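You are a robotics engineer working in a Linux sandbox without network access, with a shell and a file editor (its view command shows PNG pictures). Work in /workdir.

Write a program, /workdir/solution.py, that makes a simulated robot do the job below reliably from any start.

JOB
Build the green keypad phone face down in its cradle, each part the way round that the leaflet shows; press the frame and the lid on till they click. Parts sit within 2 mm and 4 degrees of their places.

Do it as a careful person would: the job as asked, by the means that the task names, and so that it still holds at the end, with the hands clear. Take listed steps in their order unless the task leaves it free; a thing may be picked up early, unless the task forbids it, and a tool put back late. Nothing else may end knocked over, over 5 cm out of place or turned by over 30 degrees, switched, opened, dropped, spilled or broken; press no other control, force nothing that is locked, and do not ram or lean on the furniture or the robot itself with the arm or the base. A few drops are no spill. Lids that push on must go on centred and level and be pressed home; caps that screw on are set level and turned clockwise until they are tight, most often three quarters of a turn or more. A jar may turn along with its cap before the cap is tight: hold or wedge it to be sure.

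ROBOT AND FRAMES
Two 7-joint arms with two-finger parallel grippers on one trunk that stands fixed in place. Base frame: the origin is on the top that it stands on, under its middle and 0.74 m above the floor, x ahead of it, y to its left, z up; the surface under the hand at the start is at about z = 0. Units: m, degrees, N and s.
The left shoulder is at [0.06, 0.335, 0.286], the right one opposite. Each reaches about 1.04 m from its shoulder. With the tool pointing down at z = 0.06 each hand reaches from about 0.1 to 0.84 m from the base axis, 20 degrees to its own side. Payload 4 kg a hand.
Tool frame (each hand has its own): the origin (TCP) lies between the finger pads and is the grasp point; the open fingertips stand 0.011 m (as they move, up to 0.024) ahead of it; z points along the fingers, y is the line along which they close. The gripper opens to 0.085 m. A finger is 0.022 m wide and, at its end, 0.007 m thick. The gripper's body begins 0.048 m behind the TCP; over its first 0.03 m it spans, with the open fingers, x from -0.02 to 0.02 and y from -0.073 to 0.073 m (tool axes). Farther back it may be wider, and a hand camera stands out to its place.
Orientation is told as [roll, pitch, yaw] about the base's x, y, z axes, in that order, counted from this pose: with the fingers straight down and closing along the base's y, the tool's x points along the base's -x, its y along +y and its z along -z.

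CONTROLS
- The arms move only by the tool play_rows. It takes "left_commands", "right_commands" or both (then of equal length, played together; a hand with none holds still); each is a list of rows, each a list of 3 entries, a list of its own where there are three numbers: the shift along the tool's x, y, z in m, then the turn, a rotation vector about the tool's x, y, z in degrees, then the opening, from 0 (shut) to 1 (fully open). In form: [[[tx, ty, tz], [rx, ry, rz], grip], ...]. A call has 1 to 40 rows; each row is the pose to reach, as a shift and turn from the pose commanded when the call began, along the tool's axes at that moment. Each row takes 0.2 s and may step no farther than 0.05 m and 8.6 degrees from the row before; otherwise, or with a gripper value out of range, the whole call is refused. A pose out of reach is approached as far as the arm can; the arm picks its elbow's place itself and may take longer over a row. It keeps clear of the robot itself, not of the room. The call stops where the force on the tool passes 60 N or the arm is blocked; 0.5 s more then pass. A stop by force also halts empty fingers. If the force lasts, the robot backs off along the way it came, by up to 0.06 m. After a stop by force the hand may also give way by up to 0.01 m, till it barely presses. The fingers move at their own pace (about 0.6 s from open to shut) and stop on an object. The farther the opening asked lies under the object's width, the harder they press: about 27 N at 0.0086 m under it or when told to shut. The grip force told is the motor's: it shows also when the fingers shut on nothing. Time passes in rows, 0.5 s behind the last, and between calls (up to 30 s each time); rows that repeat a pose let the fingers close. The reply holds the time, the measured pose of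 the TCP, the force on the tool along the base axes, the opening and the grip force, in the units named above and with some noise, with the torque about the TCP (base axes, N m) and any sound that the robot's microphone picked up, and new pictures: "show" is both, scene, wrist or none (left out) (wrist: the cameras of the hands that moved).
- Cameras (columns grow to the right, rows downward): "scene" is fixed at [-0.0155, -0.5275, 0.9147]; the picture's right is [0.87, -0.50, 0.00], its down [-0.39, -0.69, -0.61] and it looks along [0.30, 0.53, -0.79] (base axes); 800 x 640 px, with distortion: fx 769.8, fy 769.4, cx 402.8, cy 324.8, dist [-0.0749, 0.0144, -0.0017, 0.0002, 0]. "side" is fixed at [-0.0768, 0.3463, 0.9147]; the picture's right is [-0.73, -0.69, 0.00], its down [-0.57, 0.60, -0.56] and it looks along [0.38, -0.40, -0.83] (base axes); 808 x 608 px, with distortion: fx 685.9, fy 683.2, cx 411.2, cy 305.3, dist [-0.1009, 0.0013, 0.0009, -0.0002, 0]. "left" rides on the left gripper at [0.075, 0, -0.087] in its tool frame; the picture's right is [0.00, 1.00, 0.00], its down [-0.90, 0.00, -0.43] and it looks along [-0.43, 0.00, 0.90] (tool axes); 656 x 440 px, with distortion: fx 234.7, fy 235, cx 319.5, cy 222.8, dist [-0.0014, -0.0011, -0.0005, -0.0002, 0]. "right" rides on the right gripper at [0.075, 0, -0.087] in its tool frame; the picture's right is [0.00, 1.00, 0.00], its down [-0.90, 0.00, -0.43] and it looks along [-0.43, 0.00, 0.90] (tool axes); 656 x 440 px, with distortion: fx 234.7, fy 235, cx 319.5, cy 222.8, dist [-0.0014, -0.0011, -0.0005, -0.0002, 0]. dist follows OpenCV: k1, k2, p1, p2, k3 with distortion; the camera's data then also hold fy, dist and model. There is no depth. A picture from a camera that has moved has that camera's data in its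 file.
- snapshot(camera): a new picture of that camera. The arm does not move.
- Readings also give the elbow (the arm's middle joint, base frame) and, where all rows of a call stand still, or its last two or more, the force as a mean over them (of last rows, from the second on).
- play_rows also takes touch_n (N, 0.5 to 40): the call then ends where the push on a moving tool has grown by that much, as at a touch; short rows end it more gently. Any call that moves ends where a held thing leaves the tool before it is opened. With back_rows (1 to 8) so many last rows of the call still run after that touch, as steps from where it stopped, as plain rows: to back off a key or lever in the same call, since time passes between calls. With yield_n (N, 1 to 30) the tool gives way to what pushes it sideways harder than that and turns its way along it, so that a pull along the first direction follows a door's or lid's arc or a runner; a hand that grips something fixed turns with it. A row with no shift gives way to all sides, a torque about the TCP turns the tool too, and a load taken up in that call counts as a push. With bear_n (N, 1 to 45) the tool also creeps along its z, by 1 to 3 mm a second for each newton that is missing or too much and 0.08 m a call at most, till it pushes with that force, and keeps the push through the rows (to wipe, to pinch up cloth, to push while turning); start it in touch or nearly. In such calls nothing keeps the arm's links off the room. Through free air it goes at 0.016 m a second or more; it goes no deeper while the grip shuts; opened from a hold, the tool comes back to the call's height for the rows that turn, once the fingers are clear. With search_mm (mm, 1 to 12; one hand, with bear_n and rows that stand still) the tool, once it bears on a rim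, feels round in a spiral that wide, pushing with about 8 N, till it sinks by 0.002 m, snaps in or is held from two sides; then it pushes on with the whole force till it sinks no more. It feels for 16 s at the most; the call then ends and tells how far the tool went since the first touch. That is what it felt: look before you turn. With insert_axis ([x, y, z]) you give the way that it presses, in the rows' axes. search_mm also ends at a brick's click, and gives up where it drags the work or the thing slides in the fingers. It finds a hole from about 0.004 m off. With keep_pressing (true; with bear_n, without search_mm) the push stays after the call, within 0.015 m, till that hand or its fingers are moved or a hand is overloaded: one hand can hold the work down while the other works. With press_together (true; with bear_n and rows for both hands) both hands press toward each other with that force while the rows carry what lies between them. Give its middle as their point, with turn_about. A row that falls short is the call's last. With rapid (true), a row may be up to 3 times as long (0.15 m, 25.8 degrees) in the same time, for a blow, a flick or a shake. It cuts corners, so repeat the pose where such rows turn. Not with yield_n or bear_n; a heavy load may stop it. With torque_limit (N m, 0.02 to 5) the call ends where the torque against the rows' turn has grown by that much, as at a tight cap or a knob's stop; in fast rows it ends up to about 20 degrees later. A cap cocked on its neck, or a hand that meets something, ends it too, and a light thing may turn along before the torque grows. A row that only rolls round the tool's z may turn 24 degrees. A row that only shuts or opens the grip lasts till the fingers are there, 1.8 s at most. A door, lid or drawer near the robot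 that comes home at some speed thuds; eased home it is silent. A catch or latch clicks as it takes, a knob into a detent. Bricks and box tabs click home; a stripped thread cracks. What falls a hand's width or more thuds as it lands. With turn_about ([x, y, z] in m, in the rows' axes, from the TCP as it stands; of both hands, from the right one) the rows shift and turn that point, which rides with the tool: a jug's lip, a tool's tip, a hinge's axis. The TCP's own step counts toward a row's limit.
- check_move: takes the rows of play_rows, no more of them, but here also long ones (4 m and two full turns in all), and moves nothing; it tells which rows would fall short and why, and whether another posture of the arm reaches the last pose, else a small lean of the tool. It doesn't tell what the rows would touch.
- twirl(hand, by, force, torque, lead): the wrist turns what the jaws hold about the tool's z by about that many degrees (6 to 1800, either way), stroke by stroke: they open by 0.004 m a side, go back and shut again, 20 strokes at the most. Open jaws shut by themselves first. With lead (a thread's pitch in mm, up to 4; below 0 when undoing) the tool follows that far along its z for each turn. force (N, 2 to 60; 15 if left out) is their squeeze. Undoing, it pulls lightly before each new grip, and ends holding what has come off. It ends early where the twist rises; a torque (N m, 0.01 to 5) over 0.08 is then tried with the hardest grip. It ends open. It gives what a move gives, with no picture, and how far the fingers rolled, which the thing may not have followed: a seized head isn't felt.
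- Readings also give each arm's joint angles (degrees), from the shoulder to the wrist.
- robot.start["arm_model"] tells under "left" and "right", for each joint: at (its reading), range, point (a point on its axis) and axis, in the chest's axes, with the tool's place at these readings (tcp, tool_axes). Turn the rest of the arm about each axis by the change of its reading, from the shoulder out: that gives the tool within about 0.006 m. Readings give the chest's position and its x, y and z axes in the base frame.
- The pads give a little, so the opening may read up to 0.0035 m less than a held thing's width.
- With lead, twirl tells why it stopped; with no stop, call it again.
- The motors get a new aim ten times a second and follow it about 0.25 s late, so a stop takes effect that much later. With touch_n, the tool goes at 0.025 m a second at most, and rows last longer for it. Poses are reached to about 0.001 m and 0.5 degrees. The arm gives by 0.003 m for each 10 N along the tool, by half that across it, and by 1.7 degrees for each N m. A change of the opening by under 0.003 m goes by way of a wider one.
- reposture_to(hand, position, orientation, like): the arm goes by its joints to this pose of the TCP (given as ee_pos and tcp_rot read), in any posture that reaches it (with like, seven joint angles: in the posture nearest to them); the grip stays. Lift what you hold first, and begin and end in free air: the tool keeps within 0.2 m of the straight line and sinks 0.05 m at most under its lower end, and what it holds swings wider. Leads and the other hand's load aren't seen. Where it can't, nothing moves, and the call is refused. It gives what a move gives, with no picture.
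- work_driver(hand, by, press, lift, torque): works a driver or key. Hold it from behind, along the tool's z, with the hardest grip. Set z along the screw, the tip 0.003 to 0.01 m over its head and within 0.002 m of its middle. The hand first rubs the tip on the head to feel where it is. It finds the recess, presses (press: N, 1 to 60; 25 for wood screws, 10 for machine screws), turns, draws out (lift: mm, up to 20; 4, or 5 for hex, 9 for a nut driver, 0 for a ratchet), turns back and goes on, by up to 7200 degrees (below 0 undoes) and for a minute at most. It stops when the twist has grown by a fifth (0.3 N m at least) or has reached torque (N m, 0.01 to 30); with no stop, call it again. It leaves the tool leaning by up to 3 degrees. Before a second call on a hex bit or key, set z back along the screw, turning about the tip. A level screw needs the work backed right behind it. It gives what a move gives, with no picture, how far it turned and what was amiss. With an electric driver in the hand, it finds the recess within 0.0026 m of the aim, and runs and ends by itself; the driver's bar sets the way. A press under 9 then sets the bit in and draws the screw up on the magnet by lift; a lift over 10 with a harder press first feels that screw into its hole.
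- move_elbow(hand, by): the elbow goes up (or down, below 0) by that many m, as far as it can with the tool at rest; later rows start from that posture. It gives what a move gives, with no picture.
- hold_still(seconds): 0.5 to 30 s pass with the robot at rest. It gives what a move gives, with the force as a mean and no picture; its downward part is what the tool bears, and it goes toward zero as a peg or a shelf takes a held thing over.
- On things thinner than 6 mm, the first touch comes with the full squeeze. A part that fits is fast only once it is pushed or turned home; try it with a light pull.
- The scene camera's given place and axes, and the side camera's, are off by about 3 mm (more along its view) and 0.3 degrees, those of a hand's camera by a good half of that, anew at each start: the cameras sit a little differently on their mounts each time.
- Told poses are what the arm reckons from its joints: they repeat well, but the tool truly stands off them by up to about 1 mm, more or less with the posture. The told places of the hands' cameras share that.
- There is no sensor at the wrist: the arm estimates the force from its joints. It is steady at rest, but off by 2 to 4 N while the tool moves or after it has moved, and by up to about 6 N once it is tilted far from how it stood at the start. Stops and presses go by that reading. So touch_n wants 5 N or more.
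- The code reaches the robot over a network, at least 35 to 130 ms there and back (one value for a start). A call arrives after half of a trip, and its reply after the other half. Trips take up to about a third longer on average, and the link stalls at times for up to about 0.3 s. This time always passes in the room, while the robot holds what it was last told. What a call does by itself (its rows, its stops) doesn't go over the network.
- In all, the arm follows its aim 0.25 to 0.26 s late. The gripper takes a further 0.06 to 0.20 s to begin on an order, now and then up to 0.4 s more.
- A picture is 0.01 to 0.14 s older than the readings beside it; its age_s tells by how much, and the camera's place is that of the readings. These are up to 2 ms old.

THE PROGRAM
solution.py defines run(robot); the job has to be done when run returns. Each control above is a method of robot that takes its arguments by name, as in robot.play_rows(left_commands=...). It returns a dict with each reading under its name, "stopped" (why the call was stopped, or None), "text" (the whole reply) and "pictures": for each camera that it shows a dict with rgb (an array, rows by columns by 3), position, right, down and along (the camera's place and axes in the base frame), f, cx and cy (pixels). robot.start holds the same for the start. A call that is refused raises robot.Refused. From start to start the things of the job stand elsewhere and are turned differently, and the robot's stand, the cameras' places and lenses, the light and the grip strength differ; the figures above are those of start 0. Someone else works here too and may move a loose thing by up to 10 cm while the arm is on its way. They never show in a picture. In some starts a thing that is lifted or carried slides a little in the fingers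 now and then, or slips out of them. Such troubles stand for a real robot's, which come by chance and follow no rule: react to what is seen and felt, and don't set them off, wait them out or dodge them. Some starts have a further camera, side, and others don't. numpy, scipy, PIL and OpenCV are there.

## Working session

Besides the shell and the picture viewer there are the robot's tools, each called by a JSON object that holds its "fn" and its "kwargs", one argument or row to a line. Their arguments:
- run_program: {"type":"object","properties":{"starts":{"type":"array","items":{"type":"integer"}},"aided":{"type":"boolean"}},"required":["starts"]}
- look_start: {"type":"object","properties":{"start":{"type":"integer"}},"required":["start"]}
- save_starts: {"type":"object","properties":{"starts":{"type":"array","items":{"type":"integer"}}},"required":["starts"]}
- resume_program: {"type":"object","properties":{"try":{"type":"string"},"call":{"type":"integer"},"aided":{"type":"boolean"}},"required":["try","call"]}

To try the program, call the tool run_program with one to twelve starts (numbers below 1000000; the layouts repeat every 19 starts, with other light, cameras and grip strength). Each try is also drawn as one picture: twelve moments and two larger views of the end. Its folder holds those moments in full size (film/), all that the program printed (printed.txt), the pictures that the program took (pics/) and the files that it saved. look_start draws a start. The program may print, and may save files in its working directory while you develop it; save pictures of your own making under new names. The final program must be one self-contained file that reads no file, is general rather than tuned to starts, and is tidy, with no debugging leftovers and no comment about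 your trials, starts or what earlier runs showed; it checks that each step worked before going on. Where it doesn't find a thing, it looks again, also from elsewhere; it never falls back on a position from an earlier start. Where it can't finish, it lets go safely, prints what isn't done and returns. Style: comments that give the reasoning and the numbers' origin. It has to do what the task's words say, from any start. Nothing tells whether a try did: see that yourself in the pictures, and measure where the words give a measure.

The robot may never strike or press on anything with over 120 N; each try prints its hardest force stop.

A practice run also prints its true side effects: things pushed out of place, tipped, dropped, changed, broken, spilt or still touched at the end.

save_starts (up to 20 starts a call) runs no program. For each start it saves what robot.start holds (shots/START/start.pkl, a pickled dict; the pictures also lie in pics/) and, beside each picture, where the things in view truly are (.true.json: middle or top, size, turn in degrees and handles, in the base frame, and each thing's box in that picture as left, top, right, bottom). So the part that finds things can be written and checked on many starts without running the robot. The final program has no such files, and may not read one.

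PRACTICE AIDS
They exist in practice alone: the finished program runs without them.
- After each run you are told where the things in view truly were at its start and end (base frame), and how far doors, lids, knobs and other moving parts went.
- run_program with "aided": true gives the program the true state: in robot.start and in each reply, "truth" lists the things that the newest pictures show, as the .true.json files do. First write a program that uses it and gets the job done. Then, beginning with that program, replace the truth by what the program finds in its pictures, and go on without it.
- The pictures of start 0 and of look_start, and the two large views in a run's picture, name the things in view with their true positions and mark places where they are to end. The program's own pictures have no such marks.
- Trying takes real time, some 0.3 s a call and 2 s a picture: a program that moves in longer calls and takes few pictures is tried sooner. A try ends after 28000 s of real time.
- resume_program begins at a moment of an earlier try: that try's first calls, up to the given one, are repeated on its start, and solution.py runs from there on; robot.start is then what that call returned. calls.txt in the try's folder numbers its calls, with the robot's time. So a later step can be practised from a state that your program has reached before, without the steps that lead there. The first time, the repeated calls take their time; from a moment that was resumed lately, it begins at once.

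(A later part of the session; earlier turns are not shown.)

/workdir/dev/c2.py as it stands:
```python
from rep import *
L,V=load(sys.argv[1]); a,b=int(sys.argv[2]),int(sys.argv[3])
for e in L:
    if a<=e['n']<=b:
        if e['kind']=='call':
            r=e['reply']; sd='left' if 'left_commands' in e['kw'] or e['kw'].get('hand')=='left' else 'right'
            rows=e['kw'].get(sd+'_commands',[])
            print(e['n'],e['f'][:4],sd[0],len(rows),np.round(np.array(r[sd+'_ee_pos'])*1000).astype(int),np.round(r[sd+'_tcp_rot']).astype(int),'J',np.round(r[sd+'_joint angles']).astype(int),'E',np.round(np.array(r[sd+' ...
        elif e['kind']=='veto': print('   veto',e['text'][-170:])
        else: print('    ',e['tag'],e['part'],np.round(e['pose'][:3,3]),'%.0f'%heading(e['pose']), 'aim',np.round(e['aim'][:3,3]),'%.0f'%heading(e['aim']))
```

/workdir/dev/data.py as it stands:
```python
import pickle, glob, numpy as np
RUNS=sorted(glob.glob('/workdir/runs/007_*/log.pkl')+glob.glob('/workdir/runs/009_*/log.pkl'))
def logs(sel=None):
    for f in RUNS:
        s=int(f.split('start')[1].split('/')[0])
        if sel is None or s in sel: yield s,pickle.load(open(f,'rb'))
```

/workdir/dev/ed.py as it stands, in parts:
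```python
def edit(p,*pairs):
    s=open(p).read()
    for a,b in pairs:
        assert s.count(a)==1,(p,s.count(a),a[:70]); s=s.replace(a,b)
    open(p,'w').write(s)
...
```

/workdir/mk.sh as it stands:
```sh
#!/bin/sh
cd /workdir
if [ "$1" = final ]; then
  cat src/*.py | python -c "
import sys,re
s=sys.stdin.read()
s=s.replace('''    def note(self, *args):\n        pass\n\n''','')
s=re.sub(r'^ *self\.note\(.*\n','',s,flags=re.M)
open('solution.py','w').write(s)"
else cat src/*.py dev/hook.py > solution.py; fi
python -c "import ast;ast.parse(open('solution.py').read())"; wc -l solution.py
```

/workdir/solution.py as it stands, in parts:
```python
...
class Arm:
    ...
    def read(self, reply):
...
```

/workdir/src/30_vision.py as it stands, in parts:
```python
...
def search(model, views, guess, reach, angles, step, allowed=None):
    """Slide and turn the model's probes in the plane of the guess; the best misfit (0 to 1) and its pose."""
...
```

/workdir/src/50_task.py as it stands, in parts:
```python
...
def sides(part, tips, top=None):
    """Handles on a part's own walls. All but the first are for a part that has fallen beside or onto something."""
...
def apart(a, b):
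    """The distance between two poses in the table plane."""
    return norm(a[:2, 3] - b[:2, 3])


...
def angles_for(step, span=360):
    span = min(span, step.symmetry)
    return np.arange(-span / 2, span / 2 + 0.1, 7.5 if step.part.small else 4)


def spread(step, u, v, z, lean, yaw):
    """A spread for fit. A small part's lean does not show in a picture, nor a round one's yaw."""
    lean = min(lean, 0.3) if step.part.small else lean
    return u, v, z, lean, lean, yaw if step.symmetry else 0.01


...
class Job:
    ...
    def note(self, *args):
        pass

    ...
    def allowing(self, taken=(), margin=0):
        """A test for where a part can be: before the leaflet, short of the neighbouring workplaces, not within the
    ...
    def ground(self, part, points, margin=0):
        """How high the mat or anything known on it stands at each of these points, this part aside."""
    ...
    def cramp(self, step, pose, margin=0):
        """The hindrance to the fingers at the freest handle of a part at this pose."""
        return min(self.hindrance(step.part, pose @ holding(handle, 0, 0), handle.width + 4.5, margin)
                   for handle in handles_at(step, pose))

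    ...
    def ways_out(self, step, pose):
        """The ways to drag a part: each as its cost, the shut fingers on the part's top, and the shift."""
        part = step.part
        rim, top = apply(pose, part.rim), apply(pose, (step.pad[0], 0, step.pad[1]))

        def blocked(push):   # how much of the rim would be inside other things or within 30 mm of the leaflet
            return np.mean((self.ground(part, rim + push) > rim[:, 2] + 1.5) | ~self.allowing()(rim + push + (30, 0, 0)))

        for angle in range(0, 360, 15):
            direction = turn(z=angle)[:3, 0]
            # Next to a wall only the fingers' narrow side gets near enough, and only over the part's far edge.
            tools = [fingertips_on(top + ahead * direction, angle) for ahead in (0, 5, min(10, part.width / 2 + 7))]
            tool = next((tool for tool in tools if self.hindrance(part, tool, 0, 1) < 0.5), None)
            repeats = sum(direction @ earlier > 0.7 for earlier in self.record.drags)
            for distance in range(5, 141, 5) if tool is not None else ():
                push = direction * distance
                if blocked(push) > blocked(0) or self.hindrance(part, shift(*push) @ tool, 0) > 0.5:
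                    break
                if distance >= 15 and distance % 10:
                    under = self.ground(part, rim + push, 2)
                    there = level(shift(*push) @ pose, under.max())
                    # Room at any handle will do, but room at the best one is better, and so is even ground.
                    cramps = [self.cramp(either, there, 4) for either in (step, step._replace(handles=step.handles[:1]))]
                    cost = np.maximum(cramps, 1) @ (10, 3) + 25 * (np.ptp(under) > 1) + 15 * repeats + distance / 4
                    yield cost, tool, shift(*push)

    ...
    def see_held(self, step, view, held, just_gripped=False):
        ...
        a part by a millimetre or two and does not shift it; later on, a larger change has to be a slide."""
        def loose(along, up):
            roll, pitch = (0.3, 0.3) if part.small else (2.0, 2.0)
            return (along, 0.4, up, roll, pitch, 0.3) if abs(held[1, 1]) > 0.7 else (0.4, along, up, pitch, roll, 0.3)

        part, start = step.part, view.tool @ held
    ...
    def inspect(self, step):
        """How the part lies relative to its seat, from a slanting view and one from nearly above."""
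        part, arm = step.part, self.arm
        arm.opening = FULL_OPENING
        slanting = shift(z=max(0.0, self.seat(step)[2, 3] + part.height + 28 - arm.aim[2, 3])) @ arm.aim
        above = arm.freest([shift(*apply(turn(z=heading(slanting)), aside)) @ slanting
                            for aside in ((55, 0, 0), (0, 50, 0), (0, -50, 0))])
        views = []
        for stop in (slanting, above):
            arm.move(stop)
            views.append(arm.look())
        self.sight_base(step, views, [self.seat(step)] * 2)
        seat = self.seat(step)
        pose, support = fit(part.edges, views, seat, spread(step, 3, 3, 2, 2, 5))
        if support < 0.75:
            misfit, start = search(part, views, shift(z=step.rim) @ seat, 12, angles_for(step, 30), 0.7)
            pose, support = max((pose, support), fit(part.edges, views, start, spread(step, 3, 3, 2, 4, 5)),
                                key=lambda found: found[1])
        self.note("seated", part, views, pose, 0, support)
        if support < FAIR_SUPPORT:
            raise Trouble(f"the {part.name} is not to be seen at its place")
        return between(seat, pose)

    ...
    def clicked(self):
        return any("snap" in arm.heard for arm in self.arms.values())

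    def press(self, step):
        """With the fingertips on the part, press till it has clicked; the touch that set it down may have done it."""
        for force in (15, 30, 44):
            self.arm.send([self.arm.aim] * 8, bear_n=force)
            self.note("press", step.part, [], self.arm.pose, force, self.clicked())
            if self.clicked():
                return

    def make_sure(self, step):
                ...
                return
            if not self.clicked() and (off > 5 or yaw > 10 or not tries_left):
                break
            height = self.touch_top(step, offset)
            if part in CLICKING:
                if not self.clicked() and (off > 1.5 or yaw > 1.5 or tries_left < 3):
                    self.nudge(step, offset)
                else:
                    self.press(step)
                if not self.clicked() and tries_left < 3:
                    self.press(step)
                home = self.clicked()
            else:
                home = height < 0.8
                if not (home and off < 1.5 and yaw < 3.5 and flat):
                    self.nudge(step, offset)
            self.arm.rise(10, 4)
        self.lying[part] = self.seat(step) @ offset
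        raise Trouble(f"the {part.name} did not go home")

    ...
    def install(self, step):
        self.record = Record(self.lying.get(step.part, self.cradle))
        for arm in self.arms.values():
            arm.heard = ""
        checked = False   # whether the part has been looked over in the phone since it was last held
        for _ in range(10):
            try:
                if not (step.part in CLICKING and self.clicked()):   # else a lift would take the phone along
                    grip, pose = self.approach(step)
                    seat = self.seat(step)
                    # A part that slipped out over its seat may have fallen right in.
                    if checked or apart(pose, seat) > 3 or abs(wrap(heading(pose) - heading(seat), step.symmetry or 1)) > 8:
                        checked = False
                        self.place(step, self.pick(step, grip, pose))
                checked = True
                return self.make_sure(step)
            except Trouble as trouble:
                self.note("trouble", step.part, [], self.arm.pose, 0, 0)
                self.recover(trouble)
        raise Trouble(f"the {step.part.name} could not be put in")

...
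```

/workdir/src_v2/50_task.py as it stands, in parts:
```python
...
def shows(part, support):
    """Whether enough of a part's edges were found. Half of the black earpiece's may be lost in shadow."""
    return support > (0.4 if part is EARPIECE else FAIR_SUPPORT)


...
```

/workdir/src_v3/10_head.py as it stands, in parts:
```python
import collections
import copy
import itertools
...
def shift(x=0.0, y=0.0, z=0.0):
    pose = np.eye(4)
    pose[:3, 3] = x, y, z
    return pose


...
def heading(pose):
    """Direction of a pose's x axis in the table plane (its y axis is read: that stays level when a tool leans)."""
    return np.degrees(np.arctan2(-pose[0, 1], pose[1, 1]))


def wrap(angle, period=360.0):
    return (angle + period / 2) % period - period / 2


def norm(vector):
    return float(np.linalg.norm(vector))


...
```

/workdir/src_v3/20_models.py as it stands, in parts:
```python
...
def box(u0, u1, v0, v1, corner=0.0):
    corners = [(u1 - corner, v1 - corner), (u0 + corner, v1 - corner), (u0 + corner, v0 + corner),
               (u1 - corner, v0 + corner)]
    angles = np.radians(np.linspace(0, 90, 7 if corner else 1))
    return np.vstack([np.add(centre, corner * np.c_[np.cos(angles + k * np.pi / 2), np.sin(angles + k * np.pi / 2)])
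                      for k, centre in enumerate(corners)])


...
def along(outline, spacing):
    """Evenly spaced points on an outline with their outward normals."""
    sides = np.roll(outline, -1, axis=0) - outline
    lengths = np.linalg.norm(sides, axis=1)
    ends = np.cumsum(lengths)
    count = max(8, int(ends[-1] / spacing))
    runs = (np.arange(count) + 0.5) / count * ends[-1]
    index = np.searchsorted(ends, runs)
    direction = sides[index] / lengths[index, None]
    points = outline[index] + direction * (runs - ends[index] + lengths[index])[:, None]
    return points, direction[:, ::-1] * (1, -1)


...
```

```bash
cd /workdir/dev; cat m2.py; rm -f ../out/a.png; python m2.py 035_start310:551:seated; python c2.py 035_start221 270 300
```

```text
from rep import *
# usage: run:call[:tag] ...   draws the notes' views
ims=[]
for a in sys.argv[1:]:
    r,n,*tag=a.split(':'); L,V=load(r)
    for e in L:
        if e['kind']=='note' and e['n']==int(n) and (not tag or e['tag']==tag[0]):
            m=CRADLE if e['part']=='cradle' else MODELS[BY[e['part']]]
            for i in e['views']: ims.append(draw(view(V,i),[(m,e['pose'])],int(__import__("os").environ.get("S",400)),'%s %s %s %.2f'%(r[-7:],n,e['tag'],e['b'])))
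sheet(ims,'out/a.png',min(3,len(ims)))
270 play r 2 [ 306 -120   55] [  0   0 180] J [ 26  30 -19 128  24  24 -66] E [ 251 -241  650]  
     cradle cradle [350.0 -120.0 12.0] -0 aim [306.0 -120.0 55.0] 180
     base front shell [351.0 -120.0 12.0] -0 aim [306.0 -120.0 55.0] 180
     seated logic board [350.0 -120.0 16.0] -0 aim [306.0 -120.0 55.0] 180
273 play r 18 [ 360 -551  183] [  0   0 130] J [-40  18  -4 111   1  52 -15] E [ 154 -417  687]  
274 play r 8 [ 150 -719  200] [  0   0 103] J [-71  19   9 104  -4  57   4] E [ 101 -463  683]  
275 move r 0 [ 150 -719  200] [  0   0 103] J [-71  19   9 105  -4  57   4] E [ 101 -463  683]  
   veto left hand would fall short: row 35, 36 (row 35: the arm would meet the robot's body; short by 0.024 m and 2.0 degrees; another posture of the arm reaches the last pose)
   veto left hand would fall short: row 31, 32 (row 31: the arm would meet the robot's body; short by 0.032 m and 10.0 degrees; another posture of the arm reaches the last pose)
   veto left hand would fall short: row 35, 36 (row 35: the arm would meet the robot's body; short by 0.032 m and 10.0 degrees; another posture of the arm reaches the last pose)
   veto ft hand would fall short: row 31, 32, 33 (row 31: the arm would meet the robot's body; short by 0.021 m and 4.0 degrees; another posture of the arm reaches the last pose)
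   veto ft hand would fall short: row 35, 36, 37 (row 35: the arm would meet the robot's body; short by 0.021 m and 4.0 degrees; another posture of the arm reaches the last pose)
   veto ft hand would fall short: row 35, 36, 37 (row 35: the arm would meet the robot's body; short by 0.018 m and 1.0 degrees; another posture of the arm reaches the last pose)
282 play l 18 [546 346 200] [   0    0 -103] J [ 12  30  22  88 -12  64 -65] E [269 291 649]  
283 play l 18 [ 333 -169  187] [   0    0 -126] J [  67   41   12   69   -8   71 -109] E [172  77 603]  
284 play l 18 [ 334 -169  116] [ 0  0 95] J [ 50  47 -22  74  18  62  11] E [263  99 573]  
285 play l 17 [ 168 -402   92] [ 0 23 48] J [ 62  68 -40  45  20  60  49] E [250  -8 449]  
286 play l 2 [ 169 -402   93] [ 0 23 48] J [ 62  68 -40  45  20  60  49] E [251  -7 450]  
     trouble middle frame [169.0 -402.0 93.0] 48 aim [169.0 -402.0 93.0] 48
287 play l 2 [ 169 -402   92] [ 0 23 48] J [ 62  68 -40  45  20  60  49] E [251  -7 450]  
288 play l 1 [ 169 -402   92] [ 0 23 48] J [ 62  68 -40  45  20  60  49] E [251  -7 450]  
290 play l 18 [330  30 158] [ 0  0 71] J [ 23  27 -34 107  19  51  42] E [237 262 661]  
291 play l 18 [330  30 188] [   0    0 -149] J [ 47  20  -1 105   0  54 -79] E [164 226 680]  
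292 play l 18 [417 514 197] [   0    0 -103] J [-11  20  22 105  -9  57 -40] E [203 363 680]  
293 play l 8 [150 721 196] [   0    0 -103] J [-55  21  30 105 -12  57  13] E [143 459 678]  
294 play l 2 [149 720 196] [   0    0 -103] J [-55  21  30 105 -12  57  13] E [143 459 678]  
295 play l 2 [150 720 200] [   0    0 -103] J [-55  20  30 105 -12  58  13] E [142 456 679]  
296 move l 0 [150 720 200] [   0    0 -103] J [-55  20  30 105 -12  58  13] E [142 456 679]  
298 play l 18 [450 528 189] [   0   -9 -111] J [-18  29  20  92 -15  68 -26] E [257 400 651]  
299 play l 18 [552  97 178] [   0  -18 -120] J [ 20  41   8  74 -24  72 -64] E [321 242 604]  
300 play l 18 [ 282 -367  169] [   0  -27 -129] J [  63   58    3   44  -29   70 -105] E [227  14 508]  
```

View /workdir/out/a.png

```text
The path /workdir/out/a.png does not exist. Please provide a valid path.
```

```bash
cd /workdir/dev; cat lib.py; ls; ls -la ../out | tail -5
```

```text
import sys,glob,pickle,time
sys.path.insert(0,'/workdir/dev')
src=''.join(open(f).read() for f in sorted(glob.glob('/workdir/src/*.py')))
open('/tmp/sol_all.py','w').write(src)
exec(compile(src,'/tmp/sol_all.py','exec'))
from data import logs
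np.set_printoptions(precision=2,suppress=True,linewidth=200)
MODELS={'front shell':SHELL,'earpiece':EARPIECE,'small display':DISPLAY,'rubber keypad':KEYPAD,'logic board':LOGIC_BOARD,'middle frame':FRAME,'vibration motor':MOTOR,'square camera':CAMERA,'round loudspeaker':LOUDSPEAKER,'slim battery':BATTERY,'battery lid':LID}
def tpose(t): return shift(*(np.array(t['centre'])*1000-[0,0,t['size'][2]*500]))@turn(z=t['yaw']+90) if t['foot_top_z'][0]!=0.015 else shift(*np.array(t['centre'][:2])*1000,15)@turn(z=t['yaw']+90)
def d6(a,b): d=between(a,b); return np.r_[d[:3,3],rotvec(d)]
def mkviews(log,mounts=True):
    g={s:colour_gain([l['pic'] for l in log if l['side']==s and l['tag'].startswith('survey')]) for s in ('left','right')}
    M={s:find_mount([View(l['pic'],l['pose'],l['w'],TOLD_MOUNT,g[s]) for l in log if l['side']==s and l['tag'].startswith('survey')]) if mounts else TOLD_MOUNT for s in g}
    for l in log: l['view']=View(l['pic'],l['pose'],l['w'],M[l['side']],g[l['side']]); l['mount']=M[l['side']]
    return log
def save(fn,im): cv2.imwrite(fn,np.ascontiguousarray(im[:,:,::-1]))
def sheet(ims,fn,c=4):
    H=max(i.shape[0] for i in ims); W=max(i.shape[1] for i in ims)
    ims=[np.pad(i,((0,H-i.shape[0]),(0,W-i.shape[1]),(0,0))) for i in ims]
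    while len(ims)%c: ims.append(np.zeros_like(ims[0]))
    save(fn,np.vstack([np.hstack(ims[i:i+c]) for i in range(0,len(ims),c)]))
def draw(view,things,size=400,label='',centre=None,half=None):
    m,p=things[0]; px=view.project(apply(p,np.vstack([m.edges.top,m.edges.low])))
    px=np.clip(px,0,[656,440])
    c=(px.min(0)+px.max(0))/2 if centre is None else np.array(centre); h=half or np.ptp(px,axis=0).max()/2+10; k=size/(2*h)
    M=np.array([[k,0,size/2-k*c[0]],[0,k,size/2-k*c[1]]])
    im=np.clip(255*(np.clip(view.image,0,255)/255)**0.75,0,255).astype(np.uint8)
    im=cv2.warpAffine(im,M,(size,size),flags=cv2.INTER_CUBIC)
    hid=cv2.warpAffine(view.hidden,M,(size,size),flags=cv2.INTER_NEAREST); im[cv2.morphologyEx(hid,cv2.MORPH_GRADIENT,np.ones((2,2),np.uint8))>0]=(255,0,255)
    for m,p in things:
        P,N,F,W,_=match_edges(m.edges,p,view,2); q=view.project(apply(p,P))
        for a,f,w,n in zip(q,F,W,N):
            ok=w>0.1 and abs((a-f)@n)<0.8
            cv2.circle(im,tuple(np.round((M[:,:2]@a+M[:,2])*16).astype(int)),14,(0,255,0) if ok else (255,0,0),-1,cv2.LINE_AA,4)
    cv2.putText(im,label,(3,14),0,0.45,(255,255,0),1,cv2.LINE_AA)
    return im
ba.py
base.py
c1.py
c2.py
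cal1.py
col.py
collect.py
data.py
e1.py
ed.py
f1.py
f2.py
f3.py
g1.py
g2.py
g3.py
g4.py
g5.py
g6.py
g7.py
g8.py
h1.py
h2.py
hook.py
k1.py
k2.py
k3.py
k4.py
kin0.py
lib.py
lint.py
m1.py
m2.py
m3.py
m4.py
m5.py
mc.py
meas.py
mkset.py
n1.py
p1.py
q1.py
q2.py
q3.py
q4.py
q5.py
q6.py
r1.py
r2.py
r3.py
r4.py
r5.py
r6.py
r7.py
r8.py
r9.py
rep.py
s1.py
salv.py
short.py
slim.py
t1.py
v1.py
v2.py
v3.py
x_dragtest.py
x_drop.py
x_grip.py
x_pocket.py
-rw-r--r--  1 agent agent 1772002 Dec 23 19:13 c.png
-rw-r--r--  1 agent agent 3491904 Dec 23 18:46 m1.png
-rw-r--r--  1 agent agent 1967175 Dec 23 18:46 m2.png
-rw-r--r--  1 agent agent    1693 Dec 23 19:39 mounts.pkl
-rw-r--r--  1 agent agent 2252571 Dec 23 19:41 res.pkl
```

```bash
cd /workdir; python dev/m2.py 035_start310:551:seated; ls -la out/a.png
```

```text
-rw-r--r-- 1 agent agent 401352 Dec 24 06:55 out/a.png
```

View /workdir/out/a.png

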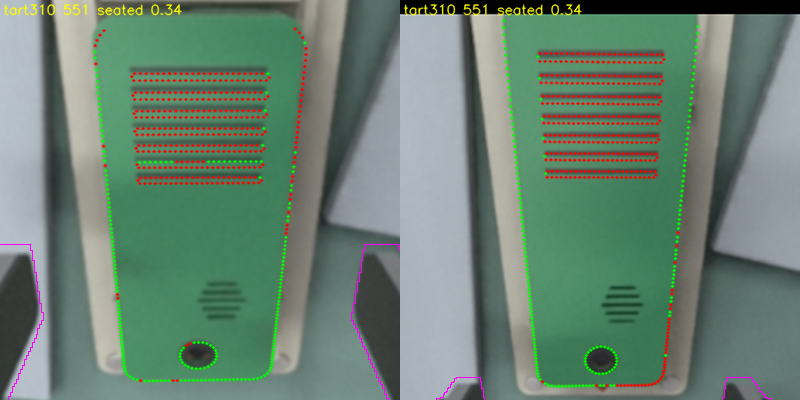

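```bash
cd /workdir; cat src/30_vision.py
```

```text
# ------------------------------------------------------------------ finding things in the hand cameras

FULL_OPENING = 85.0
# A hand camera's told place in the tool frame; its axes are the picture's right, its down and the line of sight.
TOLD_MOUNT = shift(75, 0, -87.5) @ turn(y=-25.5) @ turn(z=90)
MAT_COLOUR = np.array([92.0, 120.0, 112.0])   # the mat in neutral light; each camera is balanced to it


def tip_reach(opening):
    """How far the fingertips stand ahead of the TCP: they swing on 57 mm links (fitted to touches on a plate)."""
    return 24.4 - 57.15 + np.sqrt(57.15 ** 2 - (opening / 2 - 5.5) ** 2)


def colour_gain(pictures):
    """What to multiply a camera's colours by. The mat is the commonest greenish surface above the fingers."""
    pixels = np.vstack([picture["rgb"][:250].reshape(-1, 3) for picture in pictures]) + 4.0
    red, blue = np.log(pixels[:, 0] / pixels[:, 1]), np.log(pixels[:, 2] / pixels[:, 1])
    on_mat = (-0.5 < red) & (red < -0.12) & (-0.25 < blue) & (blue < 0.12) & (pixels[:, 1] > 45)
    return MAT_COLOUR / (np.median(pixels[on_mat], axis=0) - 4) if on_mat.any() else np.ones(3)


def corners(xs, ys, zs):
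    return np.array(list(itertools.product(xs, ys, zs)), float)


def sample(image, pixels):
    pixels = pixels.astype(np.float32)
    return cv2.remap(image, pixels[..., 0], pixels[..., 1], cv2.INTER_LINEAR, borderMode=cv2.BORDER_REPLICATE)


class View:
    """One picture of a hand camera with the pose of its hand."""

    def __init__(self, picture, tool, opening, mount, gain):
        self.picture, self.tool = picture, tool
        self.camera = tool @ mount
        self.image = cv2.GaussianBlur((picture["rgb"] * gain).astype(np.float32), (0, 0), 0.6)
        # In logarithms shade changes only the lightness; the 20 keeps the grain of dark pixels down.
        red, green, blue = np.moveaxis(np.log(self.image + 20), 2, 0)
        self.colour = (red + green + blue) / 3, red - green, blue - (red + green) / 2
        self.maps = {}
        self.hidden = np.zeros(red.shape, np.uint8)
        self.hide_hand(opening)

    def project(self, points):
        x, y, depth = np.moveaxis(apply(np.linalg.inv(self.camera), points), -1, 0)
        x, y = x / np.maximum(depth, 1), y / np.maximum(depth, 1)
        k1, k2, p1, p2, k3 = self.picture.get("dist", np.zeros(5))
        r2 = np.minimum(x * x + y * y, 4)
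        stretch = 1 + r2 * (k1 + r2 * (k2 + r2 * k3))
        column = (x * stretch + 2 * p1 * x * y + p2 * (r2 + 2 * x * x)) * self.picture["f"]
        row = (y * stretch + 2 * p2 * x * y + p1 * (r2 + 2 * y * y)) * self.picture.get("fy", self.picture["f"])
        return np.stack([column + self.picture["cx"], row + self.picture["cy"]], axis=-1)

    def frame_edge(self, pose, points, tangents, normals):
        """Where edge samples lie in the picture, and the directions along and outward there."""
        pixels, ahead, outside = (self.project(apply(pose, points + 0.1 * step)) for step in (0, tangents, normals))
        lengthwise = (ahead - pixels) / (np.linalg.norm(ahead - pixels, axis=1, keepdims=True) + 1e-9)
        across = lengthwise[:, ::-1] * (-1, 1)
        return pixels, lengthwise, across * np.sign(((outside - pixels) * across).sum(axis=1, keepdims=True))

    def hull(self, pose, points):
        """A mask of what a convex solid covers in the picture."""
        mask = np.zeros_like(self.hidden)
        pixels = np.clip(self.project(apply(pose, points)), -5000, 5000)
        return cv2.fillConvexPoly(mask, cv2.convexHull(np.round(pixels).astype(np.int32)), 1)

    def hide_hand(self, opening):
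        half, tip = opening / 2, tip_reach(opening)
        solids = [corners((-20, 20), (-34, 34), (-70, -48))]
        for sign in (1, -1):
            pad = corners((-11.5, 11.5), (sign * half, sign * (half + 8)), (tip - 38, tip))
            knuckle = corners((-15, 15), (sign * (half + 4), sign * (half + 24)), (tip - 52, tip - 30))
            root = corners((-20, 20), (sign * 24, sign * 66), (-62, -56))
            solids += [pad, np.vstack([knuckle, corners((-9, 9), (sign * (half + 10),), (tip - 8,))]),
                       np.vstack([knuckle, root])]
        for solid in solids:
            self.hidden |= self.hull(self.tool, solid)

    def without(self, *things):
        """The same view with these things (model, pose) counted as being in the way."""
        view = copy.copy(self)
        for model, pose in things:
            solid = [(*point, z) for point in model.body.outline for z in (0, model.height)]
            view.hidden = view.hidden | self.hull(pose, solid)
        return view

    def sees(self, pixels, margin=1):
        hidden = cv2.dilate(self.hidden, np.ones((2 * margin + 1,) * 2, np.uint8))
        hidden = cv2.copyMakeBorder(hidden[4:-4, 4:-4], 4, 4, 4, 4, cv2.BORDER_CONSTANT, value=1)
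        return sample(hidden, pixels[None] if pixels.ndim == 2 else pixels).reshape(pixels.shape[:-1]) == 0

    def unlike(self, paint):
        """Per pixel: 0 where the colour is this paint's, rising to 1 where it is clearly another."""
        if paint not in self.maps:
            distance = sum(((channel - np.clip(channel, *limits)) / slack) ** 2
                           for channel, limits, slack in zip(self.colour, PAINTS[paint], SLACK))
            self.maps[paint] = (distance / (1 + distance)).astype(np.float32)
        return self.maps[paint]


def grid(pose, count, step):
    """Points in a pose's xy plane, count steps each way from its origin."""
    ticks = np.arange(-count, count + 1) * step
    us, vs = np.meshgrid(ticks, ticks, indexing="ij")
    return apply(pose, np.stack([us, vs, np.zeros_like(us)], axis=-1))


def paint_maps(views, points, paints):
    """How unlike each paint the points look, as a mean over the views that show them; 0.5 where none does."""
    pixels = [view.project(points) for view in views]
    shown = [view.sees(spots).astype(np.float32) for view, spots in zip(views, pixels)]
    return {paint: (sum(seen * sample(view.unlike(paint), spots) for view, spots, seen in zip(views, pixels, shown))
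                    + 0.005) / (sum(shown) + 0.01) for paint in paints}


def search(model, views, guess, reach, angles, step, allowed=None):
    """Slide and turn the model's probes in the plane of the guess; the best misfit (0 to 1) and its pose."""
    pad = int((np.hypot(model.length, model.width) / 2 + 4) / step) + 1
    count = int(reach / step)
    points = grid(guess @ shift(z=model.body.top), count + pad, step)
    maps = {}
    for paint, unlike in paint_maps(views, points, {group[0] for group in model.probes}).items():
        maps[paint, True], maps[paint, False] = unlike, 1 - unlike
    size = 2 * count + 1
    barred = np.zeros((size, size), np.float32)
    if allowed:
        barred += ~allowed(points[pad:-pad, pad:-pad])
    best = np.inf, guess
    for angle in angles:
        rotation = turn(z=angle)
        total = barred.copy()
        for paint, wanted, spots in model.probes:
            cells = np.round(spots @ rotation[:2, :2].T / step).astype(int) + pad
            misfit = sum(maps[paint, wanted][i:i + size, j:j + size] for i, j in cells) / len(cells)
            total += misfit ** 2 / len(model.probes)   # squared, so that no group can be made up for by the others
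        i, j = np.unravel_index(total.argmin(), total.shape)
        if total[i, j] < best[0] ** 2:
            best = float(total[i, j]) ** 0.5, guess @ shift((i - count) * step, (j - count) * step) @ rotation
    return best


def find_patches(views, paint, plane, reach, step):
    """Compact patches of a paint in a pose's xy plane: the pose of each (its y along the longer side) and its sides."""
    count = int(reach / step)
    unlike = paint_maps(views, grid(plane, count, step), [paint])[paint]
    mask = cv2.morphologyEx((unlike < 0.4).astype(np.uint8), cv2.MORPH_OPEN, np.ones((3, 3)))
    for contour in cv2.findContours(mask.T.copy(), cv2.RETR_EXTERNAL, cv2.CHAIN_APPROX_NONE)[0]:
        middle, sides, angle = cv2.minAreaRect(contour)
        if cv2.contourArea(cv2.convexHull(contour)) > 0.6 * sides[0] * sides[1]:
            place = shift(*(np.array(middle) - count) * step) @ turn(z=angle + 90 * (sides[0] > sides[1]))
            yield plane @ place, *(np.sort(sides) + 1) * step


def find_tumbled(part, view, plane, reach, step, slack):
    """Pose and sides of each patch that may be a small part on its back or side: of its body's paint, as large as a
    face that it can stand on (or up to slack larger), and sharply set off all round, which a shadow is not."""
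    sizes = part.length, part.width, part.height
    faces = [(a, b) for a, b, c in itertools.permutations(sizes) if a <= b and c < 4 * a]
    for pose, short, long in find_patches([view], part.body.paint, plane, reach, step):
        if any(0.7 * a < short < a + slack and 0.7 * b < long < b + slack for a, b in faces):
            # With well rounded corners the same outline serves for a disc and for a block.
            points, normals = along(box(-short / 2, short / 2, -long / 2, long / 2, 0.45 * short), 1.5)
            rings = np.pad([points - 1.5 * normals, points + 2.5 * normals], ((0, 0), (0, 0), (0, 1)))
            inner, outer = sample(np.dstack(view.colour), view.project(apply(pose, rings))) / SLACK
            if np.percentile(np.linalg.norm(inner - outer, axis=1), 30) > 2:
                yield pose, short, long


def match_edges(edges, pose, view, reach):
    """Look across each visible edge sample for the picture's edge, up to reach pixels off.

    Returns the samples (model frame), their normals in the picture, the pixels found, a weight (0: none found) and
    whether each has to show: the outline of a dark body may be lost in shadow."""
    pixels, tangent, normal = view.frame_edge(pose, edges.top, edges.tangent, edges.normal)
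    # Where a wall shows, its top, its foot and its shadow lie side by side and cannot be told apart.
    wall = ((view.project(apply(pose, edges.low)) - pixels) * normal).sum(axis=1)
    offsets = np.arange(-reach - 2, reach + 2.01, 0.5)
    line = pixels[:, None] + offsets[:, None] * normal[:, None]
    profile = sum(sample(view.image, line + side * tangent[:, None]) for side in (-0.8, 0, 0.8)) / 3
    slope = np.linalg.norm(profile[:, 2:] - profile[:, :-2], axis=2)[:, 2:-2]   # at offsets[3:-3]
    # Crossing outward, the inside paint has to end or the outside paint has to begin.
    change = np.zeros_like(slope)
    for paints, sign in ((edges.inside, 1), (edges.outside, -1)):
        for paint in set(paints) - {""}:
            unlike = sample(view.unlike(paint), line[paints == paint])
            change[paints == paint] += sign * (unlike[:, 6:] - unlike[:, :-6])
    peaks = (slope[:, 1:-1] >= slope[:, :-2]) & (slope[:, 1:-1] > slope[:, 2:])
    sharpness = slope - cv2.erode(slope, np.ones((1, 9), np.uint8))   # a shadow's rim is soft
    merit = peaks * sharpness[:, 1:-1] ** 0.75 * np.clip(change[:, 1:-1] + 0.3, 0, 0.8)
    merit *= np.exp(-0.5 * (offsets[4:-4] / reach) ** 2)
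    at, rows = merit.argmax(axis=1), np.arange(len(pixels))
    before, peak, after = (slope[rows, at + k] for k in range(3))
    offset = offsets[4 + at] + 0.25 * (before - after) / np.minimum(before - 2 * peak + after, -1e-6)
    weight = np.clip((peak - 3) / 12, 0, 1) * np.clip(change[rows, at + 1] * 2 + 0.3, 0, 1) * peaks[rows, at]
    used = view.sees(pixels, 3) & (wall < 0.5) & ~(edges.narrow & (reach > 2))
    plain = (edges.inside != "dark") | (edges.outside != "")
    return [column[used] for column in (edges.top, normal, pixels + offset[:, None] * normal, weight, plain)]


def nudged(pose, step):
    return pose @ shift(*step[:3]) @ turn(*step[3:])


def fit(edges, views, pose, spread, prior=None, rough=4):
    """Bring the edges onto the pictures' edges, from a pose that is up to rough pixels off. The pose is also drawn
    toward the prior one (else the first), with this spread along and about its own axes.

    Returns the pose and the share of the visible edge that was found there."""
    prior, spread = pose if prior is None else prior, np.array(spread, float)
    for reach in (rough, rough, 3, 2, 2):
        tolerance = reach if reach > 2 else 1.0
        matches = [(view, *match_edges(edges, pose, view, reach)) for view in views]
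        weight, plain = (np.concatenate([match[index] for match in matches]) for index in (4, 5))
        if weight[plain].sum() < 8:
            return pose, 0.0

        def misses(pose):
            return np.concatenate([((view.project(apply(pose, points)) - found) * normal).sum(axis=1)
                                   for view, points, normal, found, _, _ in matches])

        for _ in range(3):
            miss = misses(pose)
            slopes = np.array([(misses(nudged(pose, step)) - miss) / 0.01 for step in np.eye(6) * 0.01]).T
            trust = weight * np.clip(1 - (miss / tolerance) ** 2, 0, 1) ** 2
            # Neighbouring samples err alike: a picture counts as 20 measurements, each good to 0.25 pixels.
            trust *= 20 * len(views) / len(miss) / 0.25 ** 2
            drift = between(prior, pose)
            drift = np.r_[drift[:3, 3], rotvec(drift)]
            system = slopes.T @ (slopes * trust[:, None]) + np.diag(spread ** -2)
            pose = nudged(pose, np.linalg.solve(system, -slopes.T @ (trust * miss) - drift / spread ** 2))
    return pose, float(np.mean(((abs(misses(pose)) < 0.8) & (weight > 0.1))[plain]))


def best_fit(edges, views, starts, spread, rough):
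    """The best supported fit from several starts. A second round takes up the fine edges that the first passed by."""
    best = starts[0], 0.0
    for start in starts:
        first = fit(edges, views, start, spread, rough=rough)
        best = max(best, first, fit(edges, views, first[0], spread, rough=3), key=lambda found: found[1])
        if best[1] > 0.9:
            break
    return best


def find_mount(views):
    """The camera's true place on its hand, from views with the fingers wide open.

    The hand stands still in its camera's pictures, so in their mean it is sharp against a blur. Five of its edges
    on each side (tool frame, dark on the inside) are slid until they lie on the strongest contrast."""
    tip, samples = tip_reach(FULL_OPENING), []
    for side in (1, -1):
        y = side * FULL_OPENING / 2
        for start, end, outward in (
                ((-10, y, tip - 26), (-10, y, tip - 5), (-1, 0, 0)),                            # pad's far edge
                ((-6, y, tip - 0.3), (6, y, tip - 0.3), (0, 0, 1)),                             # its tip
                ((11, y + 2 * side, tip - 34), (11, y + 2 * side, tip - 4), (0, side, 0)),      # rubber on metal
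                ((11, y + 3 * side, tip - 36.8), (11, y + 6 * side, tip - 36.8), (0, 0, 1)),    # metal's rear end
                ((10.8, 9 * side, -48.8), (10.8, 14 * side, -48.8), (0, 0, 1))):                # the body's front
            samples += [(point, np.subtract(end, start) / 100, outward) for point in np.linspace(start, end, 10)]
    points, tangents, normals = map(np.array, zip(*samples))
    view, grey = views[0], np.mean([view.image.mean(axis=2) for view in views], axis=0)
    across = view.frame_edge(view.tool, points, tangents, normals)[2]
    offset = np.zeros(3)
    for step in (0.55, 0.12, 0.03):   # the first grid spans 5.5 mm each way, over three times the usual error
        trials = offset + corners(*[np.arange(-10, 11) * step] * 3)
        pixels = view.project(apply(view.tool, points + trials[:, None]))
        contrast = sample(grey, pixels + 0.8 * across) - sample(grey, pixels - 0.8 * across)
        offset = trials[(np.sign(contrast) * np.sqrt(abs(contrast))).mean(axis=1).argmax()]
    return shift(*-offset) @ TOLD_MOUNT


def find_leaflet(views, cradle):
    """The leaflet's foot as the line x = a + b y: mat or a parts board lie before it and paper behind it."""
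    ys = cradle[1, 3] + np.arange(-200, 201, 8)
    xs = cradle[0, 3] + np.arange(60, 300, 2)
    points = corners(xs, ys, [0]).reshape(len(xs), len(ys), 3)
    paper = []
    for view in views:
        pixels = view.project(points)
        paper.append(np.where(view.sees(pixels), 1 - sample(view.unlike("paper"), pixels), 0.0))
    paper = np.max(paper, axis=0).astype(np.float32)
    begins = np.zeros_like(paper)
    begins[4:-4] = sum(paper[4 + k:len(xs) - 4 + k] - paper[4 - k:len(xs) - 4 - k] for k in (1, 2, 3, 4)) / 4
    columns = np.broadcast_to(np.arange(len(ys)), paper.shape)
    lines = []
    for slope in np.arange(-0.3, 0.301, 0.01):
        rows = np.arange(len(xs))[:, None] + slope * (ys - cradle[1, 3]) / 2
        score = sample(begins, np.stack([columns, rows], axis=-1)).mean(axis=1)
        lines.append((score.max(), xs[score.argmax()] - slope * cradle[1, 3], slope))
    return max(lines)
```

```bash
cd /workdir; cp -r src src_v4; ./mk.sh final; python dev/lint.py solution.py; grep -n "note" solution.py; cat dev/lint.py
```

```text
1642 solution.py
shadows box corners
unused box angles
shadows disc u
shadows disc v
shadows along sides
unused uppermost point
unused paint_maps points
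unused paint_maps shown
shadows find_patches sides
unused match_edges used
unused fit edges
shadows fit spread
unused genexpr index
unused misses pose
shadows best_fit spread
unused find_mount outward
unused routes extra
unused walls width
unused walls tips
unused walls top
unused walls turned
unused walls middle
unused handles_at pose
unused finger_points half
unused finger_points tip
shadows spread u
shadows spread v
unused __init__ robot
unused things but
unused lookalikes covered
unused lookalikes paint
unused search_table levels
unused search_table taken
unused seek doubt
unused clear_of things
unused ways_out top
unused ways_out there
shadows loose along
unused outline allowed
unused inspect misfit
shadows touch_top u
unused touch_top top
unused press step
unused global run
unused def run
attrs not defined set()
long 1218 121
long 1234 121
long 1618 124
import ast,sys,symtable,builtins,re
s=open(sys.argv[1]).read(); t=ast.parse(s)
top=symtable.symtable(s,'s','exec'); G={x.get_name() for x in top.get_symbols() if x.is_assigned() or x.is_imported() or x.is_namespace()}
def walk(tb):
    for x in tb.get_symbols():
        if x.is_global() and x.is_referenced() and x.get_name() not in G and not hasattr(builtins,x.get_name()): print('undefined',tb.get_name(),x.get_name())
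        if tb.get_type()!='module' and tb.get_type()!='class' and x.is_local() and x.get_name() in G: print('shadows',tb.get_name(),x.get_name())
        if tb.get_type()=='function' and x.is_local() and not x.is_referenced() and x.get_name() not in('_','self','.0') and not any(x.get_name() in [y.get_name() for y in c.get_symbols()] for c in tb.get_children()): print('unused',tb.get_name(),x.get_name())
    for c in tb.get_children(): walk(c)
walk(top)
for n in sorted(G):
    if len(re.findall(r'\b%s\b'%n,s))<2: print('unused global',n)
for f in ast.walk(t):
    if isinstance(f,ast.FunctionDef) and len(re.findall(r'\b%s\b'%f.name,s))<2: print('unused def',f.name)
attrs={a.attr for a in ast.walk(t) if isinstance(a,ast.Attribute) and isinstance(a.value,ast.Name) and a.value.id in('self','arm','record','job') and isinstance(a.ctx,ast.Load)}
defs={a.attr for a in ast.walk(t) if isinstance(a,ast.Attribute) and isinstance(a.ctx,ast.Store)}|{f.name for f in ast.walk(t) if isinstance(f,ast.FunctionDef)}
print('attrs not defined',attrs-defs)
for i,l in enumerate(s.split('\n'),1):
    if len(l)>120: print('long',i,len(l))
```

```bash
cd /workdir/dev; cat > e2.py <<'E'
from ed import *
import re
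edit('/workdir/src/10_head.py',('import collections\n','''"""Build the green keypad phone face down in its cradle, in the order and the way round that its leaflet shows.

The hand cameras first survey the table. Each part is then measured from close by, taken by the arm that reaches it
best, measured again in the fingers together with its seat, set down, and checked by sight and by touch; the frame and
the lid are pressed till they click. A part that has been moved or has slipped is looked for anew.

Lengths are in mm and angles in degrees, except in the robot's own calls and readings. A pose is a 4 x 4 matrix, in
the base frame unless another is named.
"""
import collections
'''))
edit('/workdir/src/20_models.py',
('''    corners = [(u1 - corner''','''    centres = [(u1 - corner'''),
('enumerate(corners)','enumerate(centres)'),
('''    sides = np.roll(outline, -1, axis=0) - outline
    lengths = np.linalg.norm(sides, axis=1)''','''    legs = np.roll(outline, -1, axis=0) - outline
    lengths = np.linalg.norm(legs, axis=1)'''),
('direction = sides[index]','direction = legs[index]'))
edit('/workdir/src/30_vision.py',
('middle, sides, angle = cv2','middle, size, angle = cv2'),
('0.6 * sides[0] * sides[1]','0.6 * size[0] * size[1]'),
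('(sides[0] > sides[1])','(size[0] > size[1])'),
('np.sort(sides)','np.sort(size)'))
p='/workdir/src/50_task.py'
s=open(p).read()
s=s.replace('spread(step,','spread_for(step,')
open(p,'w').write(s)
edit(p,
('''        def loose(along, up):
            roll, pitch = (0.3, 0.3) if part.small else (2.0, 2.0)
            return (along, 0.4, up, roll, pitch, 0.3) if abs(held[1, 1]) > 0.7 else (0.4, along, up, pitch, roll, 0.3)
''','''        def loose(slide, up):
            lean = 0.3 if part.small else 2.0
            return (slide, 0.4, up, lean, lean, 0.3) if abs(held[1, 1]) > 0.7 else (0.4, slide, up, lean, lean, 0.3)
'''),
('misfit, start = search(part, views, shift(z=step.rim) @ seat, 12, angles_for(step, 30), 0.7)','start = search(part, views, shift(z=step.rim) @ seat, 12, angles_for(step, 30), 0.7)[1]'),
('def press(self, step):','def press(self):'),
('''            self.note("press", step.part, [], self.arm.pose, force, self.clicked())\n''',''),
('''                else:
                    self.press(step)
                if not self.clicked() and tries_left < 3:
                    self.press(step)''','''                else:
                    self.press()
                if not self.clicked() and tries_left < 3:
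                    self.press()'''),
('''                    if checked or apart(pose, seat) > 3 or abs(wrap(heading(pose) - heading(seat), step.symmetry or 1)) > 8:
''','''                    askew = abs(wrap(heading(pose) - heading(seat), step.symmetry or 1))
                    if checked or apart(pose, seat) > 3 or askew > 8:
'''),
('''            return np.mean((self.ground(part, rim + push) > rim[:, 2] + 1.5) | ~self.allowing()(rim + push + (30, 0, 0)))
''','''            moved = rim + push
            return np.mean((self.ground(part, moved) > rim[:, 2] + 1.5) | ~self.allowing()(moved + (30, 0, 0)))
'''),
('''                    cramps = [self.cramp(either, there, 4) for either in (step, step._replace(handles=step.handles[:1]))]
''','''                    cramps = self.cramp(step, there, 4), self.cramp(step._replace(handles=step.handles[:1]), there, 4)
'''))
E
python e2.py; cd ..; ./mk.sh final; python dev/lint.py solution.py | grep -v "^unused"; ./mk.sh
```

```text
1653 solution.py
shadows disc u
shadows disc v
shadows spread_for u
shadows spread_for v
shadows touch_top u
attrs not defined set()
1712 solution.py
```

{"fn": "run_program", "kwargs": {
  "starts": [1000,1001,1002,1003,1004,1005,1006,1007,1008,1009,1010,1011]
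}}

```text
start 1000: the simulator could not run this start; take another

start 1001: the simulator could not run this start; take another

start 1002: the simulator could not run this start; take another

start 1003: the simulator could not run this start; take another

start 1004: the simulator could not run this start; take another

start 1005: the simulator could not run this start; take another

start 1006: the simulator could not run this start; take another

start 1007: the simulator could not run this start; take another

start 1008: the simulator could not run this start; take another

start 1009: the simulator could not run this start; take another

start 1010: the simulator could not run this start; take another

start 1011: the simulator could not run this start; take another
```

```bash
cd /workdir; python -c "import solution; print('imports fine')"; rm -rf __pycache__; ls runs | tail -4; df -h /workdir /tmp | cat; du -sh runs; free -m
```

```text
imports fine
036_start1008
036_start1009
036_start1010
036_start1011
Filesystem      Size  Used Avail Use% Mounted on
/dev/vda        252G   16G   66G  19% /
/dev/vda        252G   16G   66G  19% /
13G	runs
               total        used        free      shared  buff/cache   available
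Mem:            3984         425        3447          13         357        3559
Swap:              0           0           0
```

{"fn": "run_program", "kwargs": {
  "starts": [400,401]
}}

```text
start 400: the program ran to its end; ended at 620 s after 565 calls; force stops 0; side effects: none; picture: runs/037_start400/film.png
truly, at the start (base frame, m): front shell middle [0.314, 0.35, 0.019], turned -86.0 degrees; rubber keypad middle [0.189, 0.341, 0.017], turned -86.0 degrees; small display middle [0.196, 0.247, 0.017], turned -86.0 degrees; earpiece middle [0.263, -0.125, 0.017], turned -86.0 degrees; logic board middle [0.321, 0.256, 0.017], turned -86.0 degrees; round loudspeaker middle [0.308, -0.122, 0.018], turned -86.0 degrees; square camera middle [0.311, -0.178, 0.018], turned -86.0 degrees; vibration motor middle [0.267, -0.181, 0.018], turned -86.0 degrees; slim battery middle [0.278, -0.062, 0.018], turned -86.0 degrees; middle frame middle [0.413, -0.021, 0.014], turned 82.0 degrees; battery lid middle [0.115, -0.149, 0.004], turned 45.0 degrees; rear parts board middle [0.362, -0.114, 0.008], turned -86.0 degrees; keypad phone leaflet middle [0.614, 0.046, 0.133], turned -88.0 degrees; camera leaflet middle [0.609, 0.7, 0.133], turned -90.0 degrees; front parts board middle [0.273, 0.3, 0.008], turned -86.0 degrees; red scrap tray middle [0.31, 0.545, 0.011], turned -90.0 degrees
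truly, at the end (base frame, m): front shell middle [0.35, 0.08, 0.016], turned -90.0 degrees; rubber keypad middle [0.32, 0.08, 0.015], turned -90.0 degrees; small display middle [0.372, 0.08, 0.015], turned -90.0 degrees; earpiece middle [0.405, 0.08, 0.015], turned -91.0 degrees; logic board middle [0.351, 0.08, 0.019], turned -90.0 degrees; round loudspeaker middle [0.376, 0.087, 0.026], turned -86.0 degrees; square camera middle [0.4, 0.079, 0.027], turned -91.0 degrees; vibration motor middle [0.376, 0.064, 0.026], turned -91.0 degrees; slim battery middle [0.329, 0.08, 0.027], turned -91.0 degrees; middle frame middle [0.35, 0.08, 0.022], turned -90.0 degrees; battery lid middle [0.35, 0.08, 0.028], turned -90.0 degrees; black rubber pad middle [0.14, -0.615, 0.018], turned -90.0 degrees; pink phone body middle [0.24, -0.615, 0.019], turned -90.0 degrees; phone parts board middle [0.24, -0.615, 0.008], turned -90.0 degrees; rear parts board middle [0.362, -0.114, 0.008], turned -86.0 degrees; front parts board middle [0.273, 0.3, 0.008], turned -86.0 degrees
The phone is built; the frame and the lid have clicked.
calls 565 t 619.9

start 401: the program ran to its end; ended at 604 s after 567 calls; force stops 0; side effects: none; picture: runs/037_start401/film.png
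truly, at the start (base frame, m): front shell middle [0.328, 0.336, 0.019], turned -69.0 degrees; rubber keypad middle [0.212, 0.291, 0.017], turned -69.0 degrees; small display middle [0.246, 0.204, 0.017], turned -69.0 degrees; earpiece middle [0.235, -0.17, 0.017], turned -71.0 degrees; logic board middle [0.362, 0.249, 0.017], turned -69.0 degrees; round loudspeaker middle [0.277, -0.156, 0.018], turned -71.0 degrees; square camera middle [0.295, -0.209, 0.018], turned -71.0 degrees; vibration motor middle [0.253, -0.223, 0.018], turned -71.0 degrees; slim battery middle [0.234, -0.105, 0.018], turned -71.0 degrees; middle frame middle [0.173, 0.051, 0.006], turned -94.0 degrees; battery lid middle [0.294, -0.302, 0.009], turned 164.0 degrees; keypad phone leaflet middle [0.618, 0.204, 0.133], turned -91.0 degrees; rear parts board middle [0.328, -0.134, 0.008], turned -71.0 degrees; front parts board middle [0.303, 0.276, 0.008], turned -69.0 degrees; red scrap tray middle [0.31, 0.545, 0.011], turned -90.0 degrees
truly, at the end (base frame, m): front shell middle [0.35, 0.08, 0.016], turned -90.0 degrees; rubber keypad middle [0.32, 0.08, 0.015], turned -90.0 degrees; small display middle [0.372, 0.08, 0.015], turned -90.0 degrees; earpiece middle [0.405, 0.08, 0.015], turned -89.0 degrees; logic board middle [0.351, 0.08, 0.019], turned -90.0 degrees; round loudspeaker middle [0.376, 0.087, 0.026], turned -72.0 degrees; square camera middle [0.4, 0.079, 0.027], turned -90.0 degrees; vibration motor middle [0.376, 0.065, 0.026], turned -91.0 degrees; slim battery middle [0.328, 0.08, 0.027], turned -91.0 degrees; middle frame middle [0.35, 0.08, 0.022], turned -91.0 degrees; battery lid middle [0.35, 0.08, 0.028], turned -91.0 degrees; black rubber pad middle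 [0.14, -0.615, 0.018], turned -90.0 degrees; pink phone body middle [0.24, -0.615, 0.019], turned -90.0 degrees; phone parts board middle [0.24, -0.615, 0.008], turned -90.0 degrees; front parts board middle [0.303, 0.276, 0.008], turned -69.0 degrees; rear parts board middle [0.328, -0.134, 0.008], turned -71.0 degrees
The phone is built; the frame and the lid have clicked.
calls 567 t 603.7
```

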